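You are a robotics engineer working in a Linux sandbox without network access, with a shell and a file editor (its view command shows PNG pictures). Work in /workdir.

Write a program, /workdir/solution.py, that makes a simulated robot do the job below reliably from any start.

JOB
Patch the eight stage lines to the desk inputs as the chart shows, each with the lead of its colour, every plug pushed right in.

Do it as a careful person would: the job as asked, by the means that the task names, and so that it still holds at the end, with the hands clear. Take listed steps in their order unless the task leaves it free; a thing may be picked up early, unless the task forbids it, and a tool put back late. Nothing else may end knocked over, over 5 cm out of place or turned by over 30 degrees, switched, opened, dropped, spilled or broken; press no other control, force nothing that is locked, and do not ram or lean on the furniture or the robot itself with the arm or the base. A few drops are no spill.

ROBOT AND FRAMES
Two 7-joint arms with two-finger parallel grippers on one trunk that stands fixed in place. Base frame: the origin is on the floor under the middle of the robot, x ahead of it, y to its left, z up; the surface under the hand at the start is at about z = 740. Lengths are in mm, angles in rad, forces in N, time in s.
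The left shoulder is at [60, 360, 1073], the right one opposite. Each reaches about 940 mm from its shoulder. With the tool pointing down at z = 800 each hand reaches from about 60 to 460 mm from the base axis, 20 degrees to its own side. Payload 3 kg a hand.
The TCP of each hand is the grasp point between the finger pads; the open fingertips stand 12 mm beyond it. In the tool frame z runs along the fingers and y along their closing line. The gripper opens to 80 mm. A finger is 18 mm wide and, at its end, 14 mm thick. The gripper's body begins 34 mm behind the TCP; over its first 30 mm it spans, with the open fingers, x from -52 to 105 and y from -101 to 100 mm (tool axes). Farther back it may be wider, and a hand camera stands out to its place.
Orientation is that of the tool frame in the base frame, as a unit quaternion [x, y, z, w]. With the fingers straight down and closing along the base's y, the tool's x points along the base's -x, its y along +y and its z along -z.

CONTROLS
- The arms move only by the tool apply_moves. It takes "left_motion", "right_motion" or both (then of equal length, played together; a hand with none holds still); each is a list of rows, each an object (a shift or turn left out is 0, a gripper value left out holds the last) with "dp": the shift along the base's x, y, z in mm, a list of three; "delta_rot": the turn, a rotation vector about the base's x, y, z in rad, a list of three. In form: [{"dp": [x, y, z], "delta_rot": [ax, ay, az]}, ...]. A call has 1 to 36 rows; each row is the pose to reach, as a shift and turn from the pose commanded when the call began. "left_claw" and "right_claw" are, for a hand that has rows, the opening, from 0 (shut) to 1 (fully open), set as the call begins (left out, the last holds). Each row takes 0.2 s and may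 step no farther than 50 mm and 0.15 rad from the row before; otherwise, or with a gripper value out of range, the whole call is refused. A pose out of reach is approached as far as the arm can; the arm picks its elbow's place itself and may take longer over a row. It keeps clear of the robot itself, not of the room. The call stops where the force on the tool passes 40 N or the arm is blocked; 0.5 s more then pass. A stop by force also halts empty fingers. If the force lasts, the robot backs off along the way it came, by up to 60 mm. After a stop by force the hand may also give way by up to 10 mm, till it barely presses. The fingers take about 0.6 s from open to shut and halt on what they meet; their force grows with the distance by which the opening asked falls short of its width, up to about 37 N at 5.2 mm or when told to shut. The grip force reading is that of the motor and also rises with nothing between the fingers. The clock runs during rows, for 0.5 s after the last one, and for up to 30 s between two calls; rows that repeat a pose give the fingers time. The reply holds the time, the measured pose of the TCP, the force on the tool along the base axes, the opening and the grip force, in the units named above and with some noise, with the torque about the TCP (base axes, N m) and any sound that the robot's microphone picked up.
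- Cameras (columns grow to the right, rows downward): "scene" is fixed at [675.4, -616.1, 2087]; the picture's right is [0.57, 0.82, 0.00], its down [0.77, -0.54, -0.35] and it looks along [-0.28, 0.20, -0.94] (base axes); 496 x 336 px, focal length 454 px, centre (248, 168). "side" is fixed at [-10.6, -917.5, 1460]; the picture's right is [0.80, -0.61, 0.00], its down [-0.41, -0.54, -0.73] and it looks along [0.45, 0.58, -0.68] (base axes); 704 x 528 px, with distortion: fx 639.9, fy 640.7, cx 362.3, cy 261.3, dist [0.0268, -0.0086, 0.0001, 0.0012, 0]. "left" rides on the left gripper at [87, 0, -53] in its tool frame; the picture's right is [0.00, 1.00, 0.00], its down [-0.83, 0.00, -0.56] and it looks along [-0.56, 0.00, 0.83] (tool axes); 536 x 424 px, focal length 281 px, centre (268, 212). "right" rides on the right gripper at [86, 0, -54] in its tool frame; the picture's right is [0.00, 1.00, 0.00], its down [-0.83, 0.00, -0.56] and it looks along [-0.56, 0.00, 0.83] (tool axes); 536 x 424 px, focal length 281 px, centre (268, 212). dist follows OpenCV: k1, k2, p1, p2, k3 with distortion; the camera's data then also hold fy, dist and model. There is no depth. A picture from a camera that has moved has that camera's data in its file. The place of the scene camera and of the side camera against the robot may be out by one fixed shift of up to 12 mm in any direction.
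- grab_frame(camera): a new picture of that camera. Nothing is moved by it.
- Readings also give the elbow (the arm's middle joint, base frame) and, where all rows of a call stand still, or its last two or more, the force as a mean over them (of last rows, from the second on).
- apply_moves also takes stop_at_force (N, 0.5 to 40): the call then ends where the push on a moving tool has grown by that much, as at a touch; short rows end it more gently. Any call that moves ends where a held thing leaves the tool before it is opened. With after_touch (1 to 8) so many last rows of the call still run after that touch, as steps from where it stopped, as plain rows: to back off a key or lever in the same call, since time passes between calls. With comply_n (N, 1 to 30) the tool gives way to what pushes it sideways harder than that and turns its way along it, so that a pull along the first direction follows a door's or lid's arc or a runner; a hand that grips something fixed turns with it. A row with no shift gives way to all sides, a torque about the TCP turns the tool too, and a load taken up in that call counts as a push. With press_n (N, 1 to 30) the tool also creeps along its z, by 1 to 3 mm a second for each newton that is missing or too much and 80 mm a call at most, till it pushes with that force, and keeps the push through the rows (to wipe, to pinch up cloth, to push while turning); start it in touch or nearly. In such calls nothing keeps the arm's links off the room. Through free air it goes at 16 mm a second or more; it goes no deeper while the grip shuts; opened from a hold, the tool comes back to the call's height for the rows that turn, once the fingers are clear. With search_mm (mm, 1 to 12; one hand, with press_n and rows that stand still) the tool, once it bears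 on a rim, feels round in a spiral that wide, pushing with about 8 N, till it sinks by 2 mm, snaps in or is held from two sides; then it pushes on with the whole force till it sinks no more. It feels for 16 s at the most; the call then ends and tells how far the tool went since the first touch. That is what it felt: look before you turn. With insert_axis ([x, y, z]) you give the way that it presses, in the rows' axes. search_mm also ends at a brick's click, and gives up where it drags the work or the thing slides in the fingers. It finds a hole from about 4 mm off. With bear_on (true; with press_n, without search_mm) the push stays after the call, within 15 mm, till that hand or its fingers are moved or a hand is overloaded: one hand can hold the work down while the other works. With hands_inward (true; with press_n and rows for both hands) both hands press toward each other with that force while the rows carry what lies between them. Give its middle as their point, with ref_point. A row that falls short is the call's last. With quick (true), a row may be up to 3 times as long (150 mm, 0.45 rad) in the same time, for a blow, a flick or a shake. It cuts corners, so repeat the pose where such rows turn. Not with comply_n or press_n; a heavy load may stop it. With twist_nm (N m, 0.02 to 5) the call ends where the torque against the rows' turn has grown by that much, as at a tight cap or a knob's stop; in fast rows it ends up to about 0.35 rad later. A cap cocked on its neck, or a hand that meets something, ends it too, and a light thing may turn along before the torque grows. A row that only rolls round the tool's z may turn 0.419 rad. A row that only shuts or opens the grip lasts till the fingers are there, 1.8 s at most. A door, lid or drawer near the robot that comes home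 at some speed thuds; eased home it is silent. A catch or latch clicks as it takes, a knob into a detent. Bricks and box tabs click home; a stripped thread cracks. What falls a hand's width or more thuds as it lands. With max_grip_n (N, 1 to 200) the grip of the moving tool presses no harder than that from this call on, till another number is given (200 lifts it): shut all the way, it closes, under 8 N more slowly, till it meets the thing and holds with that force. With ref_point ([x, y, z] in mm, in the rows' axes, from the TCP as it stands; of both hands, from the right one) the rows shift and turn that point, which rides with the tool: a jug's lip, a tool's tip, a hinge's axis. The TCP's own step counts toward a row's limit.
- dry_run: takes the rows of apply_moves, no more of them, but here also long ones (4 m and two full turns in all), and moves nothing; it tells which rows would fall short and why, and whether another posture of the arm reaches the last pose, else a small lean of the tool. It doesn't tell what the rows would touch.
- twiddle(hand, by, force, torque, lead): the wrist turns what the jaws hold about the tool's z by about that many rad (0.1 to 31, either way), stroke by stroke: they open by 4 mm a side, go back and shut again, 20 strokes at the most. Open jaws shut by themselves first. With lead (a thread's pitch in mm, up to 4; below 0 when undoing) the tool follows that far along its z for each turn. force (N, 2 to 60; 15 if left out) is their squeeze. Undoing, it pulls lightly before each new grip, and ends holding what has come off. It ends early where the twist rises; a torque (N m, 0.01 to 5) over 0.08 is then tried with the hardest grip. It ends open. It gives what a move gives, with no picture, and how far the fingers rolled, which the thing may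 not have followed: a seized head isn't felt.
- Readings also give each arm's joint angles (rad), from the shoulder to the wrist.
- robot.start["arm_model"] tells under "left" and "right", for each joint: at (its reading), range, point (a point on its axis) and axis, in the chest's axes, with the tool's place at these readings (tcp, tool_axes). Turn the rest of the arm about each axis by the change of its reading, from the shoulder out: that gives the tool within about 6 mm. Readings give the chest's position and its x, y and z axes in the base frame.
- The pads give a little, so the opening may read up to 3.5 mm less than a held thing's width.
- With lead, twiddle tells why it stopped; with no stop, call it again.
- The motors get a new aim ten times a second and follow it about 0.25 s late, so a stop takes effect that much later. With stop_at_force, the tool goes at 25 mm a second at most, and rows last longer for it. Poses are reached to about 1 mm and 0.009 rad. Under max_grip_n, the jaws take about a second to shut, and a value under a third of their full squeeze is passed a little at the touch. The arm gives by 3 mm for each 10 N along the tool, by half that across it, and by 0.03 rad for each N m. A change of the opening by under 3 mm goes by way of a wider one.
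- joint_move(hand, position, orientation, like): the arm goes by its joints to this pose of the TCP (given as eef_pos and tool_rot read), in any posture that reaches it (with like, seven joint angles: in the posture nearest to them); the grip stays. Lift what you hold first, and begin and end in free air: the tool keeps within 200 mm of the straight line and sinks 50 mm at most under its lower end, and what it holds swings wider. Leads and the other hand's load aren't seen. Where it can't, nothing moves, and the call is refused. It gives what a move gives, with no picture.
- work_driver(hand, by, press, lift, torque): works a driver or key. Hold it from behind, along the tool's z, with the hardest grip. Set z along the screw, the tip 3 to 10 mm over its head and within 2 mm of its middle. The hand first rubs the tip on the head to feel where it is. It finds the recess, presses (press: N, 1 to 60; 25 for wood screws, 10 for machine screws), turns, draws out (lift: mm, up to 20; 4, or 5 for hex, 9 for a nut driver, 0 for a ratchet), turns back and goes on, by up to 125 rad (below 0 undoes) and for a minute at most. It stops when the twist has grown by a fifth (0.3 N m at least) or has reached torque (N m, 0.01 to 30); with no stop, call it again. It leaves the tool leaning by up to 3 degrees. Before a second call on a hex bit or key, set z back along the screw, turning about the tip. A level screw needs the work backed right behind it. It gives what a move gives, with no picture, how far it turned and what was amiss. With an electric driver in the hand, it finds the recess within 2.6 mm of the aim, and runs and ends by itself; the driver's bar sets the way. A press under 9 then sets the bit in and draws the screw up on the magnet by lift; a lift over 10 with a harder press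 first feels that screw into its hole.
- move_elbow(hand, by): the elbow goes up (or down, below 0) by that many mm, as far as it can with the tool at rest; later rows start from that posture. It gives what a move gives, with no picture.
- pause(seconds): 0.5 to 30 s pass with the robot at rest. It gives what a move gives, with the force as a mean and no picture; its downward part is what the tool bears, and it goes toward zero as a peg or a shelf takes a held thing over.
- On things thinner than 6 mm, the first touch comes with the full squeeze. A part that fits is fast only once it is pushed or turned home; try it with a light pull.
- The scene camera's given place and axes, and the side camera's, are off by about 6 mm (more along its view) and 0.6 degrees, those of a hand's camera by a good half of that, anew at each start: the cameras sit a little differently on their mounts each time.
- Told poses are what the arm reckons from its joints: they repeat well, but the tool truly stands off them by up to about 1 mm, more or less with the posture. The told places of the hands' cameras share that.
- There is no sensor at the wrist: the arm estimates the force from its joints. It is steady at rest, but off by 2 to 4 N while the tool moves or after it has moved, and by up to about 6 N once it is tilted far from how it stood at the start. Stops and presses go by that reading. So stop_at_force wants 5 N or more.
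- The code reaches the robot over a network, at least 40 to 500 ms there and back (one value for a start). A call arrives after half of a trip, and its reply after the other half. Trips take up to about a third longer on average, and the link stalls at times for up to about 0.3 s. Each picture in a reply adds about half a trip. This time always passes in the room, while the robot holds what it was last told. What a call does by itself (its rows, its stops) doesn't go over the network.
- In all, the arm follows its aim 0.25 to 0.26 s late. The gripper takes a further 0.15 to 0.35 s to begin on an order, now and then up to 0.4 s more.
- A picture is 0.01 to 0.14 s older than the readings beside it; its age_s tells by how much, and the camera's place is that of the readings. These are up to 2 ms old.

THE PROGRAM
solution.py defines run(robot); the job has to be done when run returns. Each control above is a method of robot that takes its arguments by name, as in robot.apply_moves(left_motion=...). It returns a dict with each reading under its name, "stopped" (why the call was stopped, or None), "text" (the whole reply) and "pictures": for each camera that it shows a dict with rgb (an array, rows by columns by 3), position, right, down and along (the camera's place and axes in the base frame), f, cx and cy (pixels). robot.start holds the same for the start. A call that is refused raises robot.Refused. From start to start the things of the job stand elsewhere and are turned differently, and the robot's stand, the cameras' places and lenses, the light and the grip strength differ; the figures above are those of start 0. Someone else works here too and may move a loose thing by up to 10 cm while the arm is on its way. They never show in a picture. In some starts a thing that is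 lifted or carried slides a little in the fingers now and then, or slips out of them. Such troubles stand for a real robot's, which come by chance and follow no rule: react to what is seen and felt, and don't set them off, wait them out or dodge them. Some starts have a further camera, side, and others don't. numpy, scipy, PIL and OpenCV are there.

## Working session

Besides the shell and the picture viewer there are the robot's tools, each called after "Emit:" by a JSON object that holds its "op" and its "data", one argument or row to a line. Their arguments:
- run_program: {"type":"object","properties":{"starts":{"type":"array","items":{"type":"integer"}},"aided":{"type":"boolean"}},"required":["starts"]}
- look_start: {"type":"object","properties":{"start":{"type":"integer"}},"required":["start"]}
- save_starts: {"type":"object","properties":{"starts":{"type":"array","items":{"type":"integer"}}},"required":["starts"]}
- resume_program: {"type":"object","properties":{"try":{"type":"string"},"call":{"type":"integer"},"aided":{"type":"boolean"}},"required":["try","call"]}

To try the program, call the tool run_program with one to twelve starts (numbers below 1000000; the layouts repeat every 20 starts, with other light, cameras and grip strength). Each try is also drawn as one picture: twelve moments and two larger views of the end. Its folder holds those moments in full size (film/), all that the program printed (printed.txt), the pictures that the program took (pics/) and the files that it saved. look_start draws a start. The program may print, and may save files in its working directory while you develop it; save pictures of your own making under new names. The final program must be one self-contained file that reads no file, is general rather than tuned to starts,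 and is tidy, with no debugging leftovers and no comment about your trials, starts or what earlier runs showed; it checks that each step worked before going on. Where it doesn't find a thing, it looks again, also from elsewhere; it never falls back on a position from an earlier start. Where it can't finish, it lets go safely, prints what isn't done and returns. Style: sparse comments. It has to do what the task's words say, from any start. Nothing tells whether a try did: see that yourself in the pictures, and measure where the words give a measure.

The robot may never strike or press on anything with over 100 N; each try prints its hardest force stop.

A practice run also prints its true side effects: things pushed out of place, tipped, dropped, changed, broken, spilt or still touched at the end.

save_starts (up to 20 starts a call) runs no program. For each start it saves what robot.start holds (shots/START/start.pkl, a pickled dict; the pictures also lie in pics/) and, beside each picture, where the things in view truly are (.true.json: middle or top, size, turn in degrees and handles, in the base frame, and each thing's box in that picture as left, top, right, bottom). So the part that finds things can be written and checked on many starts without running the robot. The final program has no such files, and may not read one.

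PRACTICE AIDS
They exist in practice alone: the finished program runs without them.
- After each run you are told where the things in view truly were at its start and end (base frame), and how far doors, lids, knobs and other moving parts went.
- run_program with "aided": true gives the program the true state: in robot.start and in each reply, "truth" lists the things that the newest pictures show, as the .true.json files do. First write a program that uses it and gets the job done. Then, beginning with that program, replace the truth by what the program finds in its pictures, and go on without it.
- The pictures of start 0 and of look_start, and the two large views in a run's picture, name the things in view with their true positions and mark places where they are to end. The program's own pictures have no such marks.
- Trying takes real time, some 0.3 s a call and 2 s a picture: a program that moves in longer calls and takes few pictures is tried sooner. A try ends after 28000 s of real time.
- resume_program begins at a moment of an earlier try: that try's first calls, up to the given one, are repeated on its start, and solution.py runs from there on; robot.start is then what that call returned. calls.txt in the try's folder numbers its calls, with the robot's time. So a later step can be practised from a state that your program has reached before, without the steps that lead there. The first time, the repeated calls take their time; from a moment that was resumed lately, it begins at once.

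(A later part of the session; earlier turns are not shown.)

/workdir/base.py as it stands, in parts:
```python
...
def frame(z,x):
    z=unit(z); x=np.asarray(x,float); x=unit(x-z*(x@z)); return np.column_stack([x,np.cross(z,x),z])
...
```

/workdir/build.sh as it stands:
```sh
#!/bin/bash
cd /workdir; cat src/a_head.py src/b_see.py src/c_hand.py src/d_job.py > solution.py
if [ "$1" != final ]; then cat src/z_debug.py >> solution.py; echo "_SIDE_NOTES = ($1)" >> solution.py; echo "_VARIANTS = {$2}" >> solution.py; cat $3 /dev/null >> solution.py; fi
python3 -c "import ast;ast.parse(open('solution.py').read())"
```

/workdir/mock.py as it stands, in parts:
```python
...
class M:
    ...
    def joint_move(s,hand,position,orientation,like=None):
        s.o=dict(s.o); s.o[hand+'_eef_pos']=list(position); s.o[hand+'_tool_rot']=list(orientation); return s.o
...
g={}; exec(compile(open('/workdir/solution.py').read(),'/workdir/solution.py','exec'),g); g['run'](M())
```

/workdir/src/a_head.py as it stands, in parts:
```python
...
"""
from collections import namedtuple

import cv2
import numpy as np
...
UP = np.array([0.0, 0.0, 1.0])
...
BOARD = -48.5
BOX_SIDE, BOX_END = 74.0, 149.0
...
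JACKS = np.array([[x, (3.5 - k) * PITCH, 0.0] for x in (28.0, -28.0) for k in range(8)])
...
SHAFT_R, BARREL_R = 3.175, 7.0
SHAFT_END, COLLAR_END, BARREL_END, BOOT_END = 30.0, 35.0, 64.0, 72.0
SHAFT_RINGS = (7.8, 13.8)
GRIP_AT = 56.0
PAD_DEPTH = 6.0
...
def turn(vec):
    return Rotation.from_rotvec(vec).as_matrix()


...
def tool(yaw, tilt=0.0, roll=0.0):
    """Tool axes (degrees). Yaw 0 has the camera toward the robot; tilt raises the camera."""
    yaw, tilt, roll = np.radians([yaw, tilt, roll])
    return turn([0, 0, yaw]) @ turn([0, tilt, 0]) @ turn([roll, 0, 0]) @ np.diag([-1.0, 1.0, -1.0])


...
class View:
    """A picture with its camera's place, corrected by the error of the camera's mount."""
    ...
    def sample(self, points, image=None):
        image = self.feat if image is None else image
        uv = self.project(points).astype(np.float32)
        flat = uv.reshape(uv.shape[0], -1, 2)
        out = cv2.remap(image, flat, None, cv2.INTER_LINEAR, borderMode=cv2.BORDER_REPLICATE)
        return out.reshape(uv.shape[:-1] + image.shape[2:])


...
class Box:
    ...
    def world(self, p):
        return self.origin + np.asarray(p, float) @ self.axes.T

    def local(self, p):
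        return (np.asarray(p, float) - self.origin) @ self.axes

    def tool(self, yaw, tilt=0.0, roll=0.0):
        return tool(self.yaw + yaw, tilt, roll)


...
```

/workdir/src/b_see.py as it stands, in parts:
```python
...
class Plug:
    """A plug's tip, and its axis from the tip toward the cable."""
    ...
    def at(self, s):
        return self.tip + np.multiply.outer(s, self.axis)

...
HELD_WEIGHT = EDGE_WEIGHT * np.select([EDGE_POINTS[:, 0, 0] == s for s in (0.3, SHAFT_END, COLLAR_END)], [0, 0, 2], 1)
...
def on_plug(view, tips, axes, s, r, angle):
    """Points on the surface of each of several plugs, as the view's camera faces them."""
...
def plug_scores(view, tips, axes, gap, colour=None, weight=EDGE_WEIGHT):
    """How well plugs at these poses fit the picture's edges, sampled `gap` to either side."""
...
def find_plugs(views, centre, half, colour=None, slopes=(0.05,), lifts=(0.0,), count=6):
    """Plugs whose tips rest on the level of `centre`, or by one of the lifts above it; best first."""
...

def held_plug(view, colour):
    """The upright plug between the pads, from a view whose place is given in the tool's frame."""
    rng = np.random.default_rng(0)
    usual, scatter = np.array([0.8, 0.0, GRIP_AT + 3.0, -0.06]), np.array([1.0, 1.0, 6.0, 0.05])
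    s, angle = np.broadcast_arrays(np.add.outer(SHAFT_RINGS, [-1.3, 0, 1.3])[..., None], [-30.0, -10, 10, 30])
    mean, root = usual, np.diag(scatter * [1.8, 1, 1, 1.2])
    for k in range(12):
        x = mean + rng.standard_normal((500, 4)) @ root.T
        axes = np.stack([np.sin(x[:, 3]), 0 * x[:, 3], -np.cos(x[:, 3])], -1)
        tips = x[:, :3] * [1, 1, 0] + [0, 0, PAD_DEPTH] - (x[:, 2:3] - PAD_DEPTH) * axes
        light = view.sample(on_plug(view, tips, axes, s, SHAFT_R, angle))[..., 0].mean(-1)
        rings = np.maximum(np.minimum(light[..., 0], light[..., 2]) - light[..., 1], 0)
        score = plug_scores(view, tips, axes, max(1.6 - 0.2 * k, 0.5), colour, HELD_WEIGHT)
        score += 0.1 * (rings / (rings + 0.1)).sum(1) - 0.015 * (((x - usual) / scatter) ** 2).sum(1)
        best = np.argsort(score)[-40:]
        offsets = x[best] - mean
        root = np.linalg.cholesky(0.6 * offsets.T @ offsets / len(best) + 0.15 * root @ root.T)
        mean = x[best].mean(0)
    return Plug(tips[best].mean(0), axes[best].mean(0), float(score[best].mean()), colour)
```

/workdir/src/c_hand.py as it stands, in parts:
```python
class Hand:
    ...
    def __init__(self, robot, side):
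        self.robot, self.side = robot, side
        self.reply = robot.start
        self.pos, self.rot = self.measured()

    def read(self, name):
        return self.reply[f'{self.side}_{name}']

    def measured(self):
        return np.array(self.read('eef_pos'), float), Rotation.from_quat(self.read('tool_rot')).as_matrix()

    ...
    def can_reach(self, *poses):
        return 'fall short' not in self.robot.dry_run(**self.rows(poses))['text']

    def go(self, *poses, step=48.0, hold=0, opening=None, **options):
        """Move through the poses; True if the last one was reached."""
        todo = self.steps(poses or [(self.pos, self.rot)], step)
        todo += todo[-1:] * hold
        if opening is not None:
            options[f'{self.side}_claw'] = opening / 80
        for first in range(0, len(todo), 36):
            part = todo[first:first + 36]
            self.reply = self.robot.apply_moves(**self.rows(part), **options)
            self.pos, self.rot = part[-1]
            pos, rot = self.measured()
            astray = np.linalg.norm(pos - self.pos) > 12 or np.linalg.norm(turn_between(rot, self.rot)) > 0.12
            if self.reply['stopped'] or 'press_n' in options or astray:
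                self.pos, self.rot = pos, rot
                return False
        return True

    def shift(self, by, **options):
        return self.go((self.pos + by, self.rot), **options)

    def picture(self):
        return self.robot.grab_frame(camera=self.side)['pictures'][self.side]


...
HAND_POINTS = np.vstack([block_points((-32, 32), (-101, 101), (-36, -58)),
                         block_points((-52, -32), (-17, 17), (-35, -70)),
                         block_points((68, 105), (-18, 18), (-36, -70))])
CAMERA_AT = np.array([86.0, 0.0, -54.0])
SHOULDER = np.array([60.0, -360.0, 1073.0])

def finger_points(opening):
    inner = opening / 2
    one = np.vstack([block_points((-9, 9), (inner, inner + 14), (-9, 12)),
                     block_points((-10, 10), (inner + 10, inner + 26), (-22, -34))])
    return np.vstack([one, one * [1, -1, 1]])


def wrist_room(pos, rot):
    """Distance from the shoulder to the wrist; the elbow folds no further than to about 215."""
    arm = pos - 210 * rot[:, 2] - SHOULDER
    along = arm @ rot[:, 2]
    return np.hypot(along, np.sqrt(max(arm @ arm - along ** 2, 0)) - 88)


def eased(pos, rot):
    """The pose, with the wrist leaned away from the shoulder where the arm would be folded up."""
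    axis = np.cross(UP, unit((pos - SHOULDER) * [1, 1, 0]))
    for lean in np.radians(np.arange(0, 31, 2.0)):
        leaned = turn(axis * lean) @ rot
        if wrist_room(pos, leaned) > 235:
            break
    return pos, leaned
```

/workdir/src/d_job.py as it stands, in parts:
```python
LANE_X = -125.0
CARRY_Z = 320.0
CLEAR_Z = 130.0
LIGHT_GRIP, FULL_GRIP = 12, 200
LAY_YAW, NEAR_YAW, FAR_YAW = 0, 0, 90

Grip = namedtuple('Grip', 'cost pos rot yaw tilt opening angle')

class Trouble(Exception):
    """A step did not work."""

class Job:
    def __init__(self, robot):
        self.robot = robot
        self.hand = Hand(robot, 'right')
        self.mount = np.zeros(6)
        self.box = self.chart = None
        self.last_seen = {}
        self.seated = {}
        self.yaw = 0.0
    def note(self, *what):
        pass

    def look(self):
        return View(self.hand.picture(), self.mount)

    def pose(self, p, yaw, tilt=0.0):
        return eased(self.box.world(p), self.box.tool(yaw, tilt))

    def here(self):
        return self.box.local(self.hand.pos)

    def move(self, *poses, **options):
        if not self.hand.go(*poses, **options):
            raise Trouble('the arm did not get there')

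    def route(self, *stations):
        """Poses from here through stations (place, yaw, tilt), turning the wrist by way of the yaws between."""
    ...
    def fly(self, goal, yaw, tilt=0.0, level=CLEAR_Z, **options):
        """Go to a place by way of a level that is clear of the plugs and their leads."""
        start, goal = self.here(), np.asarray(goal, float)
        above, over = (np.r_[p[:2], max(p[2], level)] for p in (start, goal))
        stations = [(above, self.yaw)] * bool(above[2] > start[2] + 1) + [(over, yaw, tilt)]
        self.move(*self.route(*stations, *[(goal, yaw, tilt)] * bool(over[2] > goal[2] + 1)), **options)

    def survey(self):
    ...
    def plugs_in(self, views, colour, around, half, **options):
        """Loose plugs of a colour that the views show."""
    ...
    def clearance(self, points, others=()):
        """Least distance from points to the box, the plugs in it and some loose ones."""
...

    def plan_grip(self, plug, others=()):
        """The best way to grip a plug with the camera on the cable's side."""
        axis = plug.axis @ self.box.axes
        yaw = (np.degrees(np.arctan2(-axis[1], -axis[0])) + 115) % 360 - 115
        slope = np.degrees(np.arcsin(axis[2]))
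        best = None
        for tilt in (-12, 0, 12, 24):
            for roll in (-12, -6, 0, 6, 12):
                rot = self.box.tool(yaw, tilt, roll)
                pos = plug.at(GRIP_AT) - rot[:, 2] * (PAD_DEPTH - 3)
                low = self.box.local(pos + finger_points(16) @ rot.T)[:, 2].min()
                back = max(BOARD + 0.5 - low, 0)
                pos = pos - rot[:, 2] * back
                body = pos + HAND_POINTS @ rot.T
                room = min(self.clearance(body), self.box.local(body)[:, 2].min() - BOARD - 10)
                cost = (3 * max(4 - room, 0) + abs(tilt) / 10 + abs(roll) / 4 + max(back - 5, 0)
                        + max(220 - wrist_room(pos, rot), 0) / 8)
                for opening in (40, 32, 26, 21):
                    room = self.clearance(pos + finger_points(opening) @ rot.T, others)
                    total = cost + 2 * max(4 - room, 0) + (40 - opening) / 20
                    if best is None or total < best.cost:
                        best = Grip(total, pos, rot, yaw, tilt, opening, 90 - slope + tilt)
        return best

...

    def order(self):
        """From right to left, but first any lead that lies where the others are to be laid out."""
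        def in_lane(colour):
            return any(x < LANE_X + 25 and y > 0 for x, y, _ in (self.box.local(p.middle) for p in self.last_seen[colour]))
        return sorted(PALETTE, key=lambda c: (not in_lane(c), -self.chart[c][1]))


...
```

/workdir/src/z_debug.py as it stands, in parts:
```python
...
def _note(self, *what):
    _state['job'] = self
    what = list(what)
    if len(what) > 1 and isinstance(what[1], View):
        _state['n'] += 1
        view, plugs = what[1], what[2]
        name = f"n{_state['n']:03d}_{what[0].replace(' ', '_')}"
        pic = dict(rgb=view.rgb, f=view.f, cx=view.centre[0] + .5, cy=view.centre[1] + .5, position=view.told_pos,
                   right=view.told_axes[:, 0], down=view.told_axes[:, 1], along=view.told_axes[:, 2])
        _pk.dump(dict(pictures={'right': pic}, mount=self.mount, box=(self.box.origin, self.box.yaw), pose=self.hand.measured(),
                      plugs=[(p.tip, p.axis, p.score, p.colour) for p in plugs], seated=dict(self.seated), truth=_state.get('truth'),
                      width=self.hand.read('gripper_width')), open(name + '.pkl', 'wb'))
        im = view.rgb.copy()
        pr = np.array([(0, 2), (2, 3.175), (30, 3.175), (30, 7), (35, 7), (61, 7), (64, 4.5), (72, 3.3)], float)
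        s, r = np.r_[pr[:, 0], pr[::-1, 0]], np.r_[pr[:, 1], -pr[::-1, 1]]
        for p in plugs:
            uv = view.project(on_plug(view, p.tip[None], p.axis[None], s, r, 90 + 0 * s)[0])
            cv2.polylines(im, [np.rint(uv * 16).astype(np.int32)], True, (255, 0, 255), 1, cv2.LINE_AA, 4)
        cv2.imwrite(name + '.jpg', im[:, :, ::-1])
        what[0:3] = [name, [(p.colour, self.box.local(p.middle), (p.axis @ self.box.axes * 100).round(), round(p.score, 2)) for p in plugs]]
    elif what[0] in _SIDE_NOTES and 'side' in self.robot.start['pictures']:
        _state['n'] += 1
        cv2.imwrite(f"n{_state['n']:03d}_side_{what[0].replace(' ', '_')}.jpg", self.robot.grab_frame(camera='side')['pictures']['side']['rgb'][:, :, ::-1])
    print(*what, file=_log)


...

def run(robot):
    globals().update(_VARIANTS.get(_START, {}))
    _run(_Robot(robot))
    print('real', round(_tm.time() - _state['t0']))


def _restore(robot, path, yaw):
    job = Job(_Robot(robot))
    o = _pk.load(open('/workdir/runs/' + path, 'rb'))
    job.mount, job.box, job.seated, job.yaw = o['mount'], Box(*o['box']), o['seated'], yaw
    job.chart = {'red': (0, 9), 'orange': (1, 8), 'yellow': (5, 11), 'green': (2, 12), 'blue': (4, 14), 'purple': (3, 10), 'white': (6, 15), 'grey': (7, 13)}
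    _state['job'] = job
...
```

```bash
cd /workdir && python3 - <<'EOF'
s=open('src/b_see.py').read()
s=s[:s.index('def held_plug')]
s+='''def held_plug(views, colour, reach=None):
    """The upright plug between the pads, from views in the tool's frame; reach is the tip's z where it was felt."""
    rng = np.random.default_rng(0)
    usual = np.array([0.8, 0.0, reach or GRIP_AT + 3.0, -0.06])
    scatter = np.array([3.0, 1.0, 0.4, 0.1] if reach else [1.0, 1.0, 6.0, 0.05])
    s, angle = np.broadcast_arrays(np.add.outer(SHAFT_RINGS, [-1.3, 0, 1.3])[..., None], [-30.0, -10, 10, 30])
    mean, root = usual, np.diag(np.maximum(scatter, [1.8, 0, 0, 0.06]))
    for k in range(12):
        x = mean + rng.standard_normal((500, 4)) @ root.T
        axes = np.stack([np.sin(x[:, 3]), 0 * x[:, 3], -np.cos(x[:, 3])], -1)
        tips = x[:, :3] * [1, 1, 0] + [0, 0, PAD_DEPTH] - (x[:, 2:3] - PAD_DEPTH) * axes
        score = -0.015 * (((x - usual) / scatter) ** 2).sum(1)
        for view in views:
            light = view.sample(on_plug(view, tips, axes, s, SHAFT_R, angle))[..., 0].mean(-1)
            rings = np.maximum(np.minimum(light[..., 0], light[..., 2]) - light[..., 1], 0)
            edges = plug_scores(view, tips, axes, max(1.6 - 0.2 * k, 0.5), colour, HELD_WEIGHT)
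            score += (edges + 0.1 * (rings / (rings + 0.1)).sum(1)) / len(views)
        best = np.argsort(score)[-40:]
        offsets = x[best] - mean
        root = np.linalg.cholesky(0.6 * offsets.T @ offsets / len(best) + 0.15 * root @ root.T)
        mean = x[best].mean(0)
    return Plug(tips[best].mean(0), axes[best].mean(0), float(score[best].mean()), colour)
'''
open('src/b_see.py','w').write(s)
s=open('src/c_hand.py').read()
s=s.replace("wrist_room(pos, leaned) > 235","wrist_room(pos, leaned) > 226")
s=s.replace("""        self.pos, self.rot = self.measured()

    def read""","""        self.pos, self.rot = self.measured()
        camera = robot.start['pictures'].get(side) or self.picture()
        self.camera = {name: np.array(camera[name]) @ self.rot for name in ('right', 'down', 'along')}
        self.camera['position'] = (camera['position'] - self.pos) @ self.rot

    def read""")
s=s.replace("""    def picture(self):""","""    def swing_to(self, pos, rot, like):
        try:
            self.reply = self.robot.joint_move(hand=self.side, position=list(map(float, pos)), like=like,
                                               orientation=Rotation.from_matrix(rot).as_quat().tolist())
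        except self.robot.Refused:
            return
        self.pos, self.rot = self.measured()

    def picture(self):""")
s=s.replace("if self.reply['stopped'] or 'press_n' in options or astray:","if self.reply['stopped'] or 'press_n' in options or 'out of reach' in self.reply['text'] or astray:")
s=s.replace("CAMERA_AT = np.array([86.0, 0.0, -54.0])\n","")
open('src/c_hand.py','w').write(s)

s=open('src/d_job.py').read()
a=s.index('    def plan_grip'); b=s.index('    def order')
s=s[:a]+'''    def grips(self, plug, others=()):
        """Ways to grip a plug with the camera on the cable's side, best first."""
        axis = plug.axis @ self.box.axes
        heading = np.degrees(np.arctan2(-axis[1], -axis[0]))
        slope = np.degrees(np.arcsin(axis[2]))
        grips = []
        for skew, tilt, roll in product((0, -15, 15, -30, 30), (0, -12, -24, 5, 15, 28), (0, -7, 7, -14, 14, -21, 21)):
            if tilt > slope + 7 or tilt < slope - 70:
                continue
            yaw = (heading + skew + 115) % 360 - 115
            rot = self.box.tool(yaw, tilt, roll)
            aim = plug.at(GRIP_AT) - rot[:, 2] * (PAD_DEPTH - 2)
            for opening in (42, 26, 21) if not skew else (46,):
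                fingers = FINGER_POINTS[opening] @ rot.T
                back = max(BOARD + 0.5 - self.box.local(aim + fingers)[:, 2].min(), 0)
                pos = aim - rot[:, 2] * back
                body = pos + HAND_POINTS @ rot.T
                room = min(self.clearance(body), self.box.local(body)[:, 2].min() - BOARD - 8)
                cost = (3 * max(3 - room, 0) + 2 * max(3.5 - self.clearance(pos + fingers, others), 0)
                        + max(back - 3.5, 0) * 1.5 + max(218 - wrist_room(pos - 20 * rot[:, 2], rot), 0) / 5
                        + abs(skew) / 14 + abs(tilt) / 16 + abs(roll) / 10 + max(42 - opening, 0) / 25 + max(yaw - 170, 0) / 40)
                grips.append(Grip(cost, pos, rot, yaw, tilt, roll, skew, opening))
            if grips[0].cost < 0.1:
                break
        return sorted(grips, key=lambda g: g.cost)

    def pick(self, plug, first_view):
        """Grip a plug after a close look at it."""
        colour = plug.colour
        grip = self.grips(plug)[0]
        self.fly(self.box.local(grip.pos) + [0, 0, 110], grip.yaw, opening=42)
        view = self.look()
        around = np.r_[self.box.local(plug.middle)[:2], BOARD]
        near = self.plugs_in([first_view, view], colour, around, 60, slopes=(0.03, 0.25, 0.5, 0.8), lifts=(-8, 0, 8, 16))
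        near = [p for p in near if np.linalg.norm((p.middle - plug.middle)[:2]) < 22 and p.axis @ plug.axis > 0.5]
        self.note('pick', view, near)
        if not near:
            raise Trouble('the plug is not where it was seen')
        plug = near[0]
        others = [p for p in find_plugs([view], self.box.world(around), 70)
                  if p.score > 0.52 and np.linalg.norm((p.middle - plug.middle)[:2]) > 14]
        for grip in [g for g in self.grips(plug, others) if g.cost < WORST_GRIP and abs(g.yaw - self.yaw) < 90][:12]:
            way = [eased(grip.pos - 55 * grip.rot[:, 2], grip.rot), (grip.pos - 20 * grip.rot[:, 2], grip.rot)]
            if self.hand.can_reach(*way, (grip.pos, grip.rot)):
                break
        else:
            raise OutOfReach('the plug lies where the hand cannot grip it')
        self.yaw = grip.yaw
        self.note('grip', round(grip.cost, 1), self.box.local(grip.pos), np.array(grip[3:]), len(others))
        self.move(*way, opening=grip.opening)
        self.hand.go((grip.pos, grip.rot), stop_at_force=12)
        if self.hand.measured()[0][2] > grip.pos[2] + 4:
            raise OutOfReach('the hand met something above the plug')
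        self.hand.go(opening=0, max_grip_n=LIGHT_GRIP)
        self.check_hold()

    def holding(self):
        return 11 < self.hand.read('gripper_width') < 16

    def check_hold(self):
        if not self.holding():
            raise Trouble('no plug between the fingers')

    def lay_out(self, y):
        """Lift the whole lead, and trail its other plug along the lane before the box toward y."""
        x0, y0, _ = self.here()
        land = min(y + 290, 400)
        self.move(*self.route(([x0, y0, CARRY_Z], self.yaw), ([LANE_X, y0, CARRY_Z], self.yaw),
                              ([LANE_X, land, CARRY_Z], LAY_YAW)))
        self.check_hold()
        self.note('hanging')
        arc = [([LANE_X, land + (y - land) * t, z], LAY_YAW) for t, z in ((0.1, 265), (0.35, 225), (0.7, 150), (1, 75))]
        self.move(*self.route(*arc), step=35)
        self.check_hold()
        self.note('laid')

    def upright(self, y):
        """Swing the plug upright in the fingers, with its tip against the box's near wall."""
        tip = np.array([-BOX_SIDE - SHAFT_R, y, -16.0])
        poses = []
        for t in (0, 0, 0.15, 0.3, 0.45, 0.6, 0.75, 0.88, 1):
            lean, rot = np.radians(50 - 48.5 * t), self.box.tool(0, 40 - 44 * t)
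            pad = tip + GRIP_AT * np.array([-np.sin(lean), 0, np.cos(lean)]) - [0 if poses else 12, 0, 0]
            poses.append((self.box.world(pad) - PAD_DEPTH * rot[:, 2], rot))
        x0, y0, z0 = self.here()
        before = self.box.local(poses[0][0]) + [-8, 0, 40]
        rise = [(self.hand.pos + 25 * UP, self.hand.rot)] * bool(z0 < 50)
        stations = [([x0, y0 + (y - y0) * 0.25, 55], self.yaw)] * bool(z0 < 50)
        self.move(*rise, *self.route(*stations, (before, 0, 36))[len(rise) - len(stations):], poses[0])
        self.check_hold()
        self.move(*poses[1:], step=12, hold=1)
        self.check_hold()
        self.hand.shift(self.box.axes @ [-6, 0, 0], hold=3, opening=0, max_grip_n=FULL_GRIP)

    def look_at_held(self):
        self.check_hold()
        return View({**self.hand.picture(), **self.hand.camera}, self.mount)

    def aim(self, views, colour, jack, yaw, reach=None):
        """The pose that puts the held plug upright at the jack's mouth, and the plug in the tool's frame."""
        plug = held_plug(views, colour, reach)
        self.note('held', views[-1], [plug], plug.tip, round(np.degrees(plug.axis[0]), 1))
        if plug.score < 0.27 or not 47 < plug.tip[2] < 70:
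            raise Trouble('the plug does not stand right in the fingers')
        rot = self.box.tool(yaw)
        rot = turn(np.cross(rot @ plug.axis, UP)) @ rot
        return self.box.world(JACKS[jack]) - rot @ plug.tip, rot, plug

    def insert(self, colour, jack, yaw, level):
        x0, y0, _ = self.here()
        views = [self.look_at_held()]
        self.move(*self.route(([x0, y0, level], self.yaw), (JACKS[jack] + [0, 0, level], yaw), (JACKS[jack] + [0, 0, 78], yaw)))
        views.append(self.look_at_held())
        reach = None
        for attempt in range(3):
            mouth, rot, plug = self.aim(views, colour, jack, yaw, reach)
            self.move((mouth + 6 * UP, rot), step=20)
            self.hand.go((mouth - 12 * UP, rot), stop_at_force=10)
            depth = mouth[2] - self.hand.measured()[0][2]
            self.note('entered', round(depth, 1))
            if depth > 8:
                break
            if attempt == 2:
                self.hand.go(hold=2, press_n=20, search_mm=5, insert_axis=[0, 0, -1])
                mouth[:2] = self.hand.pos[:2]
                if mouth[2] - self.hand.pos[2] > 8:
                    break
                raise Trouble('the plug does not find its jack')
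            reach = plug.tip[2] - depth if depth > -3 else None
            self.move((mouth + 14 * UP, rot))
            views = [self.look_at_held()]
        snapped = 'snap' in self.hand.reply['text']
        for push in (37, 41, 44):
            if not snapped:
                self.hand.go((mouth - push * UP, rot), step=4, hold=1)
                snapped = 'snap' in self.hand.reply['text']
        pos = self.hand.measured()[0]
        self.note('pushed', snapped, (pos - mouth) @ rot, self.hand.read('force'))
        if not snapped:
            raise Trouble('the plug did not snap in')
        self.hand.go((np.r_[self.hand.pos[:2], pos[2]], self.hand.rot), opening=20, hold=3)
        self.seated[jack] = colour
        self.hand.shift(100 * UP)

    def pull_out(self, jack):
        self.fly(JACKS[jack] + [0, 0, 62], 90, opening=26)
        seat = self.pose(JACKS[jack] + [0, 0, GRIP_AT + 3 - SHAFT_END], 90)
        self.hand.go(seat, stop_at_force=20)
        self.hand.go(opening=0, max_grip_n=FULL_GRIP)
        self.check_hold()
        self.hand.shift(45 * UP, step=6)
        self.check_hold()
        del self.seated[jack]

    def let_go(self):
        """Put down in the lane whatever is held, and lift the hand clear."""
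        x, y, z = self.here()
        try:
            if 2 < self.hand.read('gripper_width') < 17 and z > 0:
                y = np.clip(y + 60, -130, 200)
                self.fly([LANE_X, y, 30], 60, level=z + 45 if x > -BOX_SIDE else z + 10)
        except Trouble:
            pass
        self.hand.go(opening=26, hold=3)
        self.hand.go(eased(self.hand.pos + max(CLEAR_Z - self.here()[2], 0) * UP, self.hand.rot))

    def unwind(self):
        """Bring the elbow back over the shoulder if the arm has wound itself round."""
        joints = self.hand.read('joint angles')
        if abs(joints[2]) > 1.2:
            self.fly([-40, np.clip(self.here()[1], -100, 100), 240], 0)
            bearing = float(np.arctan2(*(self.hand.pos - SHOULDER)[1::-1]))
            self.hand.swing_to(self.hand.pos, self.hand.rot, [bearing / 2, -0.4, bearing / 2, 2.5, 0.0, 1.0, bearing])

    def find_partner(self, colour, anchor):
        y = JACKS[anchor, 1]
        for place in ([-90, y + 110, 170], [-90, y - 60, 170]):
            self.fly(place, 0, 25, opening=80)
            view = self.look()
            found = self.plugs_in([view], colour, [LANE_X, y, BOARD], 300, slopes=(0.05, 0.4, 0.8))
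            found = [p for p in found if np.linalg.norm(self.box.local(p.middle) - JACKS[anchor] - 40 * UP) < 290]
            self.note('partner', view, found)
            if found:
                return found[0], view
        raise OutOfReach('the second plug is not in sight')

    def find_lead(self, colour):
        x, y, _ = self.box.local(np.mean([p.middle for p in self.last_seen[colour]], 0))
        for x, y in ((x, y), (LANE_X, 150), (LANE_X, -100), (0, 250), (0, -250)):
            self.fly([np.clip(x + 40, -90, 40), y, 170], 0, 25, opening=80)
            view = self.look()
            found = self.plugs_in([view], colour, [x, y, BOARD], 240)[:2]
            self.note('lead', view, found)
            if found:
                self.last_seen[colour] = found
                return min(found, key=lambda p: self.grips(p)[0].cost + abs(self.box.local(p.middle)[0]) / 100), view
        raise Trouble('the lead is not in sight')

    def patch(self, colour):
        far, near = self.chart[colour]
        wall = min(JACKS[near, 1] + 40, 130)
        relay = False
        for attempt in range(5):
            try:
                self.unwind()
                if relay or near not in self.seated:
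                    if relay:
                        self.pull_out(near)
                        relay = False
                        self.lay_out(wall)
                    else:
                        self.pick(*self.find_lead(colour))
                        self.lay_out(wall)
                        self.upright(wall)
                    self.insert(colour, near, NEAR_YAW, 78)
                    self.note('first in')
                    self.unwind()
                self.pick(*self.find_partner(colour, near))
                self.upright(wall)
                self.insert(colour, far, FAR_YAW, CLEAR_Z)
                self.note('second in')
                return True
            except Trouble as trouble:
                self.note('TROUBLE', self.look(), [], trouble)
                relay = isinstance(trouble, OutOfReach) and near in self.seated
                self.let_go()
        return False

'''+s[b:]
s=s[:s.index('def run(robot)')]+'''def run(robot):
    job = Job(robot)
    job.survey()
    for colour in job.order()[:LEADS]:
        job.note('=====', colour)
        if not job.patch(colour):
            print(colour, 'failed')
    for place, yaw, tilt in (([-20, 0, 190], 0, 5), ([0, 70, 170], 0, 20), ([0, -70, 170], 0, 20), ([0, -20, 170], 90, 0)):
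        job.fly(place, yaw, tilt, opening=80)
        job.note('end', job.look(), [])
'''
s=s.replace("Grip = namedtuple('Grip', 'cost pos rot yaw tilt opening angle')","WORST_GRIP = 9.0\nLEADS = 8\n\nGrip = namedtuple('Grip', 'cost pos rot yaw tilt roll skew opening')")
s=s.replace('''class Job:''','''class OutOfReach(Trouble):
    """A loose plug cannot be taken from where it is."""


class Job:''')
open('src/d_job.py','w').write(s)
s=open('src/a_head.py').read()
s=s.replace('from collections import namedtuple\n','from collections import namedtuple\nfrom itertools import product\n')
open('src/a_head.py','w').write(s)
s=open('src/c_hand.py').read()
s=s.replace('''def wrist_room''','''FINGER_POINTS = {opening: finger_points(opening) for opening in (21, 26, 42, 46)}


def wrist_room''')
open('src/c_hand.py','w').write(s)
s=open('src/z_debug.py').read()
s=s.replace("[(p.colour, self.box.local(p.middle), (p.axis @ self.box.axes * 100).round(), round(p.score, 2)) for p in plugs]","[(p.colour, self.box.local(p.middle).round() if what[0] != 'held' else '', 'hd', round(np.degrees(np.arctan2(-p.axis[1], -p.axis[0]))), 'sl', round(np.degrees(np.arcsin(p.axis[2]))), round(p.score, 2)) for p in plugs]")
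open('src/z_debug.py','w').write(s)
EOF
sed -i "s/self.move(\*rise, \*self.route(\*stations, (before, 0, 36))\[len(rise) - len(stations):\], poses\[0\])/self.move(*rise, *self.route(*stations, (before, 0, 36)), poses[0])/" src/d_job.py
./build.sh "'first in','second in'" "0:dict(LEADS=4),3:dict(LEADS=4,NEAR_YAW=-45),16:dict(LEADS=4,LAY_YAW=30,NEAR_YAW=0),13:dict(LEADS=4,NEAR_YAW=45)" && sed -i 's/_START, {}/_START, dict(LEADS=1)/' solution.py && python3 mock.py 006_start0 009_start0; grep -v '#' tmp/mock/log.txt | cut -c1-200 | head -40;  ./build.sh "'first in','second in'" "0:dict(LEADS=4),3:dict(LEADS=4,NEAR_YAW=-45),16:dict(LEADS=4,LAY_YAW=30,NEAR_YAW=0),13:dict(LEADS=4,NEAR_YAW=45)"
```

```text
yellow failed
real 10
survey 1.0 0.08968921516786121 [ 1.6  0.4 -2.1 -0.   0.   0. ] [ 461.8 -313.7  797.1] {'red': [([-118.0, -235.0, -41.0], 0.62), ([-157.0, -236.0, -41.0], 0.61)], 'orange': [([38.0, 235.0, -41.0], 0.62
===== yellow
n001_lead [('yellow', array([-156.,  235.,  -41.]), 'hd', -90, 'sl', 7, 0.64), ('yellow', array([-118.,  235.,  -42.]), 'hd', -90, 'sl', 2, 0.61)]
n002_pick [('yellow', array([-118.,  235.,  -41.]), 'hd', -90, 'sl', 0, 0.59)]
grip 0.6 [-117.6  240.5  -36. ] [-90.   0.   0.   0.  26.] 2
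hanging
laid
n003_held [('yellow', '', 'hd', 0, 'sl', -87, 0.65)] [ 3.5 -0.3 59.3] -3.5
entered 12.0
pushed True [ 0.7 -0.  12. ] [0.0, 0.0, 0.0]
first in
n005_partner [('yellow', array([-116.,  144.,  -27.]), 'hd', 129, 'sl', 28, 0.65)]
n006_pick [('yellow', array([-116.,  145.,  -25.]), 'hd', 129, 'sl', 25, 0.6)]
grip 0.0 [-112.6  140.4  -18.5] [129.2   0.    0.    0.   42. ] 0
n007_held [('yellow', '', 'hd', 0, 'sl', -87, 0.12)] [ 3.6 -0.3 59.1] -3.3
n008_TROUBLE [] the plug does not stand right in the fingers
n009_partner [('yellow', array([-116.,  144.,  -27.]), 'hd', 129, 'sl', 28, 0.65)]
n010_pick [('yellow', array([-116.,  145.,  -25.]), 'hd', 129, 'sl', 25, 0.6)]
grip 0.0 [-112.6  140.4  -18.5] [129.2   0.    0.    0.   42. ] 0
n011_held [('yellow', '', 'hd', 0, 'sl', -87, 0.12)] [ 3.6 -0.3 59.1] -3.3
n012_TROUBLE [] the plug does not stand right in the fingers
n013_partner [('yellow', array([-116.,  144.,  -27.]), 'hd', 129, 'sl', 28, 0.65)]
n014_pick [('yellow', array([-116.,  145.,  -25.]), 'hd', 129, 'sl', 25, 0.6)]
grip 0.0 [-112.6  140.4  -18.5] [129.2   0.    0.    0.   42. ] 0
n015_held [('yellow', '', 'hd', 0, 'sl', -87, 0.12)] [ 3.6 -0.3 59.1] -3.3
n016_TROUBLE [] the plug does not stand right in the fingers
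n017_partner [('yellow', array([-116.,  144.,  -27.]), 'hd', 129, 'sl', 28, 0.65)]
n018_pick [('yellow', array([-116.,  145.,  -25.]), 'hd', 129, 'sl', 25, 0.6)]
grip 0.0 [-112.6  140.4  -18.5] [129.2   0.    0.    0.   42. ] 0
n019_held [('yellow', '', 'hd', 0, 'sl', -87, 0.12)] [ 3.6 -0.3 59.1] -3.3
n020_TROUBLE [] the plug does not stand right in the fingers
n021_partner [('yellow', array([-116.,  144.,  -27.]), 'hd', 129, 'sl', 28, 0.65)]
n022_pick [('yellow', array([-116.,  145.,  -25.]), 'hd', 129, 'sl', 25, 0.6)]
grip 0.0 [-112.6  140.4  -18.5] [129.2   0.    0.    0.   42. ] 0
n023_held [('yellow', '', 'hd', 0, 'sl', -87, 0.12)] [ 3.6 -0.3 59.1] -3.3
n024_TROUBLE [] the plug does not stand right in the fingers
n025_end []
n026_end []
n027_end []
n028_end []
```

```bash
cd /workdir && ls && wc -l src/*.py solution.py && cat build.sh && cat src/a_head.py
```

```text
base.py
build.sh
e1.py
e2.py
e3.py
e4.py
geo.py
held_data.py
lg.sh
lib.py
m.py
mock.py
mont.py
pics
runs
shots
solution.py
src
start0
t1.py
t2.py
t3.py
t4.py
t5.py
t6.py
t7.py
t8.py
tmp
  204 src/a_head.py
  214 src/b_see.py
  103 src/c_hand.py
  358 src/d_job.py
   79 src/z_debug.py
  960 solution.py
 1918 total
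#!/bin/bash
cd /workdir; cat src/a_head.py src/b_see.py src/c_hand.py src/d_job.py > solution.py
if [ "$1" != final ]; then cat src/z_debug.py >> solution.py; echo "_SIDE_NOTES = ($1)" >> solution.py; echo "_VARIANTS = {$2}" >> solution.py; cat $3 /dev/null >> solution.py; fi
python3 -c "import ast;ast.parse(open('solution.py').read())"
"""Patch the stage lines to the desk inputs as the chart shows.

The right arm picks each plug off the board, swings it upright between the
fingers against the wall of the patch box, measures it in the hand camera and
presses it into its jack. Lengths are in mm.
"""
from collections import namedtuple
from itertools import product

import cv2
import numpy as np
from scipy.optimize import least_squares, linear_sum_assignment
from scipy.spatial.transform import Rotation

UP = np.array([0.0, 0.0, 1.0])

# The patch box in its own frame: x from the desk row to the stage row, z = 0 at the jacks' rims.
PANEL_Z = 797.5
BOARD = -48.5
BOX_SIDE, BOX_END = 74.0, 149.0
PITCH, RING_R = 34.0, 9.0
JACKS = np.array([[x, (3.5 - k) * PITCH, 0.0] for x in (28.0, -28.0) for k in range(8)])
JACK_NAMES = 'ABCDEFGH12345678'

# A plug, measured from its tip.
SHAFT_R, BARREL_R = 3.175, 7.0
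SHAFT_END, COLLAR_END, BARREL_END, BOOT_END = 30.0, 35.0, 64.0, 72.0
SHAFT_RINGS = (7.8, 13.8)
GRIP_AT = 56.0
PAD_DEPTH = 6.0

PALETTE = {
    'red': (200, 42, 36), 'orange': (228, 112, 38), 'yellow': (222, 175, 35), 'green': (48, 142, 62),
    'blue': (40, 80, 178), 'purple': (118, 60, 160), 'white': (222, 220, 214), 'grey': (135, 135, 133),
}


def unit(v):
    v = np.asarray(v, float)
    return v / np.maximum(np.linalg.norm(v, axis=-1, keepdims=True), 1e-9)


def turn(vec):
    return Rotation.from_rotvec(vec).as_matrix()


def turn_between(a, b):
    return Rotation.from_matrix(b @ a.T).as_rotvec()


def tool(yaw, tilt=0.0, roll=0.0):
    """Tool axes (degrees). Yaw 0 has the camera toward the robot; tilt raises the camera."""
    yaw, tilt, roll = np.radians([yaw, tilt, roll])
    return turn([0, 0, yaw]) @ turn([0, tilt, 0]) @ turn([roll, 0, 0]) @ np.diag([-1.0, 1.0, -1.0])


def opponent(rgb):
    """Log brightness and two log colour differences, which shadows hardly change."""
    lg = np.log(np.asarray(rgb, np.float32) + 14.0)
    r, g, b = lg[..., 0], lg[..., 1], lg[..., 2]
    return np.stack([(r + g + b) / 3, r - g, (r + g) / 2 - b], -1)


class View:
    """A picture with its camera's place, corrected by the error of the camera's mount."""

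    def __init__(self, pic, mount=None):
        self.rgb = np.ascontiguousarray(pic['rgb'])
        self.f = float(pic['f'])
        self.centre = np.array([pic['cx'], pic['cy']], float) - 0.5
        self.told_pos = np.array(pic['position'], float)
        self.told_axes = np.column_stack([pic['right'], pic['down'], pic['along']]).astype(float)
        self.feat = cv2.GaussianBlur(opponent(self.rgb), (0, 0), 0.7)
        self.remount(np.zeros(6) if mount is None else mount)

    def remount(self, mount):
        self.pos = self.told_pos + self.told_axes @ mount[:3]
        self.axes = self.told_axes @ turn(mount[3:])

    def project(self, points):
        c = (np.asarray(points, float) - self.pos) @ self.axes
        return self.centre + self.f * c[..., :2] / np.maximum(c[..., 2:], 1.0)

    def inside(self, points, margin=2):
        uv = self.project(points)
        size = np.array(self.rgb.shape[1::-1])
        return np.all((uv >= margin) & (uv < size - margin), -1)

    def sample(self, points, image=None):
        image = self.feat if image is None else image
        uv = self.project(points).astype(np.float32)
        flat = uv.reshape(uv.shape[0], -1, 2)
        out = cv2.remap(image, flat, None, cv2.INTER_LINEAR, borderMode=cv2.BORDER_REPLICATE)
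        return out.reshape(uv.shape[:-1] + image.shape[2:])


def plane_grid(centre, half, step):
    """Points of a level square; rows run along x, columns along y."""
    t = np.arange(-half, half + step / 2, step)
    x, y = np.meshgrid(t, t, indexing='ij')
    return np.asarray(centre, float) + np.stack([x, y, 0 * x], -1)


class Box:
    def __init__(self, origin, yaw):
        self.origin, self.yaw = np.array(origin, float), float(yaw)
        self.axes = turn([0, 0, np.radians(yaw)])

    def world(self, p):
        return self.origin + np.asarray(p, float) @ self.axes.T

    def local(self, p):
        return (np.asarray(p, float) - self.origin) @ self.axes

    def tool(self, yaw, tilt=0.0, roll=0.0):
        return tool(self.yaw + yaw, tilt, roll)


def find_box(view, around):
    """Best match of two rows of bright rings on a dark panel; returns (score up to 1, box)."""
    step = 2.0
    grid = plane_grid([around[0], around[1], PANEL_Z], 480, step)
    light = view.sample(grid)[..., 0]
    r = np.linalg.norm(plane_grid([0, 0, 0], 18, step), axis=-1)
    disc, halo = (r > 3) & (r < RING_R), (r > RING_R + 2) & (r < RING_R + 6)
    rings = cv2.filter2D(light, -1, (disc / disc.sum() - halo / halo.sum()).astype(np.float32))
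    rings = np.clip(rings / 0.45, -1, 1) * view.inside(grid)
    gaps = np.vstack([JACKS + [0, PITCH / 2, 0], JACKS[[7, 15]] - [0, PITCH / 2, 0], JACKS[:8] * [0.3, 1, 1]])
    pad = 80
    rings = np.pad(rings, pad).astype(np.float32)
    bright = np.maximum(rings, 0)
    n = len(grid)
    best = (-1.0, None)
    for yaw in np.arange(-45, 46, 1.5):
        score = np.zeros((n, n), np.float32)
        for points, image, sign in ((JACKS, rings, 1), (gaps, bright, -1)):
            for i, j, _ in np.rint(points @ turn([0, 0, np.radians(yaw)]).T / step).astype(int) + pad:
                score += image[i:i + n, j:j + n] * np.float32(sign / len(points))
        i = np.unravel_index(np.argmax(score), score.shape)
        if score[i] > best[0]:
            best = (float(score[i]), Box(grid[i], yaw))
    return best


def ring_centre(view, guess, reach):
    """Centre of the jack's ring within `reach` of the guess, on the guess's level, or None."""
    step = 0.5
    grid = plane_grid(guess, reach + RING_R + 3, step)
    if not view.inside(guess, 12):
        return None
    light = view.sample(grid)[..., 0]
    r = np.linalg.norm(plane_grid([0, 0, 0], RING_R + 3, step), axis=-1)
    on, off = (r > 5) & (r < RING_R - 0.5), (r > RING_R + 0.5) & (r < RING_R + 3)
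    score = cv2.filter2D(light, -1, (on / on.sum() - off / off.sum()).astype(np.float32))
    score[np.linalg.norm(grid - guess, axis=-1) > reach] = -1
    centre = grid[np.unravel_index(np.argmax(score), score.shape)]
    angle = np.linspace(0, 2 * np.pi, 36, endpoint=False)
    rays = np.stack([np.cos(angle), np.sin(angle), 0 * angle], -1)
    radii = np.arange(RING_R - 2.5, RING_R + 2.6, 0.2)
    points = centre + rays[:, None] * radii[:, None]
    profile = np.exp(view.sample(points)[..., 0])
    fall = np.maximum(profile[:, :-1] - profile[:, 1:], 0) ** 2
    edge = fall @ (radii[:-1] + 0.1) / (fall.sum(1) + 1e-9)
    good = (profile[:, :4].mean(1) > 1.25 * profile[:, -4:].mean(1)) & view.inside(points[:, -1])
    design = np.column_stack([rays[:, :2], np.ones(len(rays))])
    for limit in (0.9, 0.5, 0.4):
        if good.sum() < 24:
            return None
        fit = np.linalg.lstsq(design[good], edge[good], rcond=None)[0]
        good &= np.abs(design @ fit - edge) < limit
    if good.sum() < 24 or abs(fit[2] - RING_R) > 0.9:
        return None
    return centre + [fit[0], fit[1], 0.0]


def calibrate(views, box):
    """Fit the camera's mount and the box to the rings in several views; returns (mount, box, error)."""
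    x = np.r_[np.zeros(6), box.origin, box.yaw]
    for reach in (12.0, 4.0, 2.5):
        jacks = Box(x[6:9], x[9]).world(JACKS)
        sights = []
        for view in views:
            view.remount(x[:6])
            found = [(k, ring_centre(view, jack, reach)) for k, jack in enumerate(jacks)]
            found = [(k, c) for k, c in found if c is not None]
            if len(found) >= 4:
                sights.append((view, [k for k, _ in found], view.project([c for _, c in found])))
        if len(sights) < 3:
            return np.zeros(6), box, np.inf

        def errors(x):
            jacks = Box(x[6:9], x[9]).world(JACKS)
            out = [x[:3] / 15, x[3:6] / 0.03]
            for view, index, uv in sights:
                view.remount(x[:6])
                out.append((view.project(jacks[index]) - uv).ravel())
            return np.concatenate(out)

        fit = least_squares(errors, x, loss='soft_l1', f_scale=0.7, x_scale=[1, 1, 1, .01, .01, .01, 1, 1, 1, .3])
        x = fit.x
    for view in views:
        view.remount(x[:6])
    return x[:6], Box(x[6:9], x[9]), float(np.sqrt(np.mean(fit.fun[6:] ** 2)))
```

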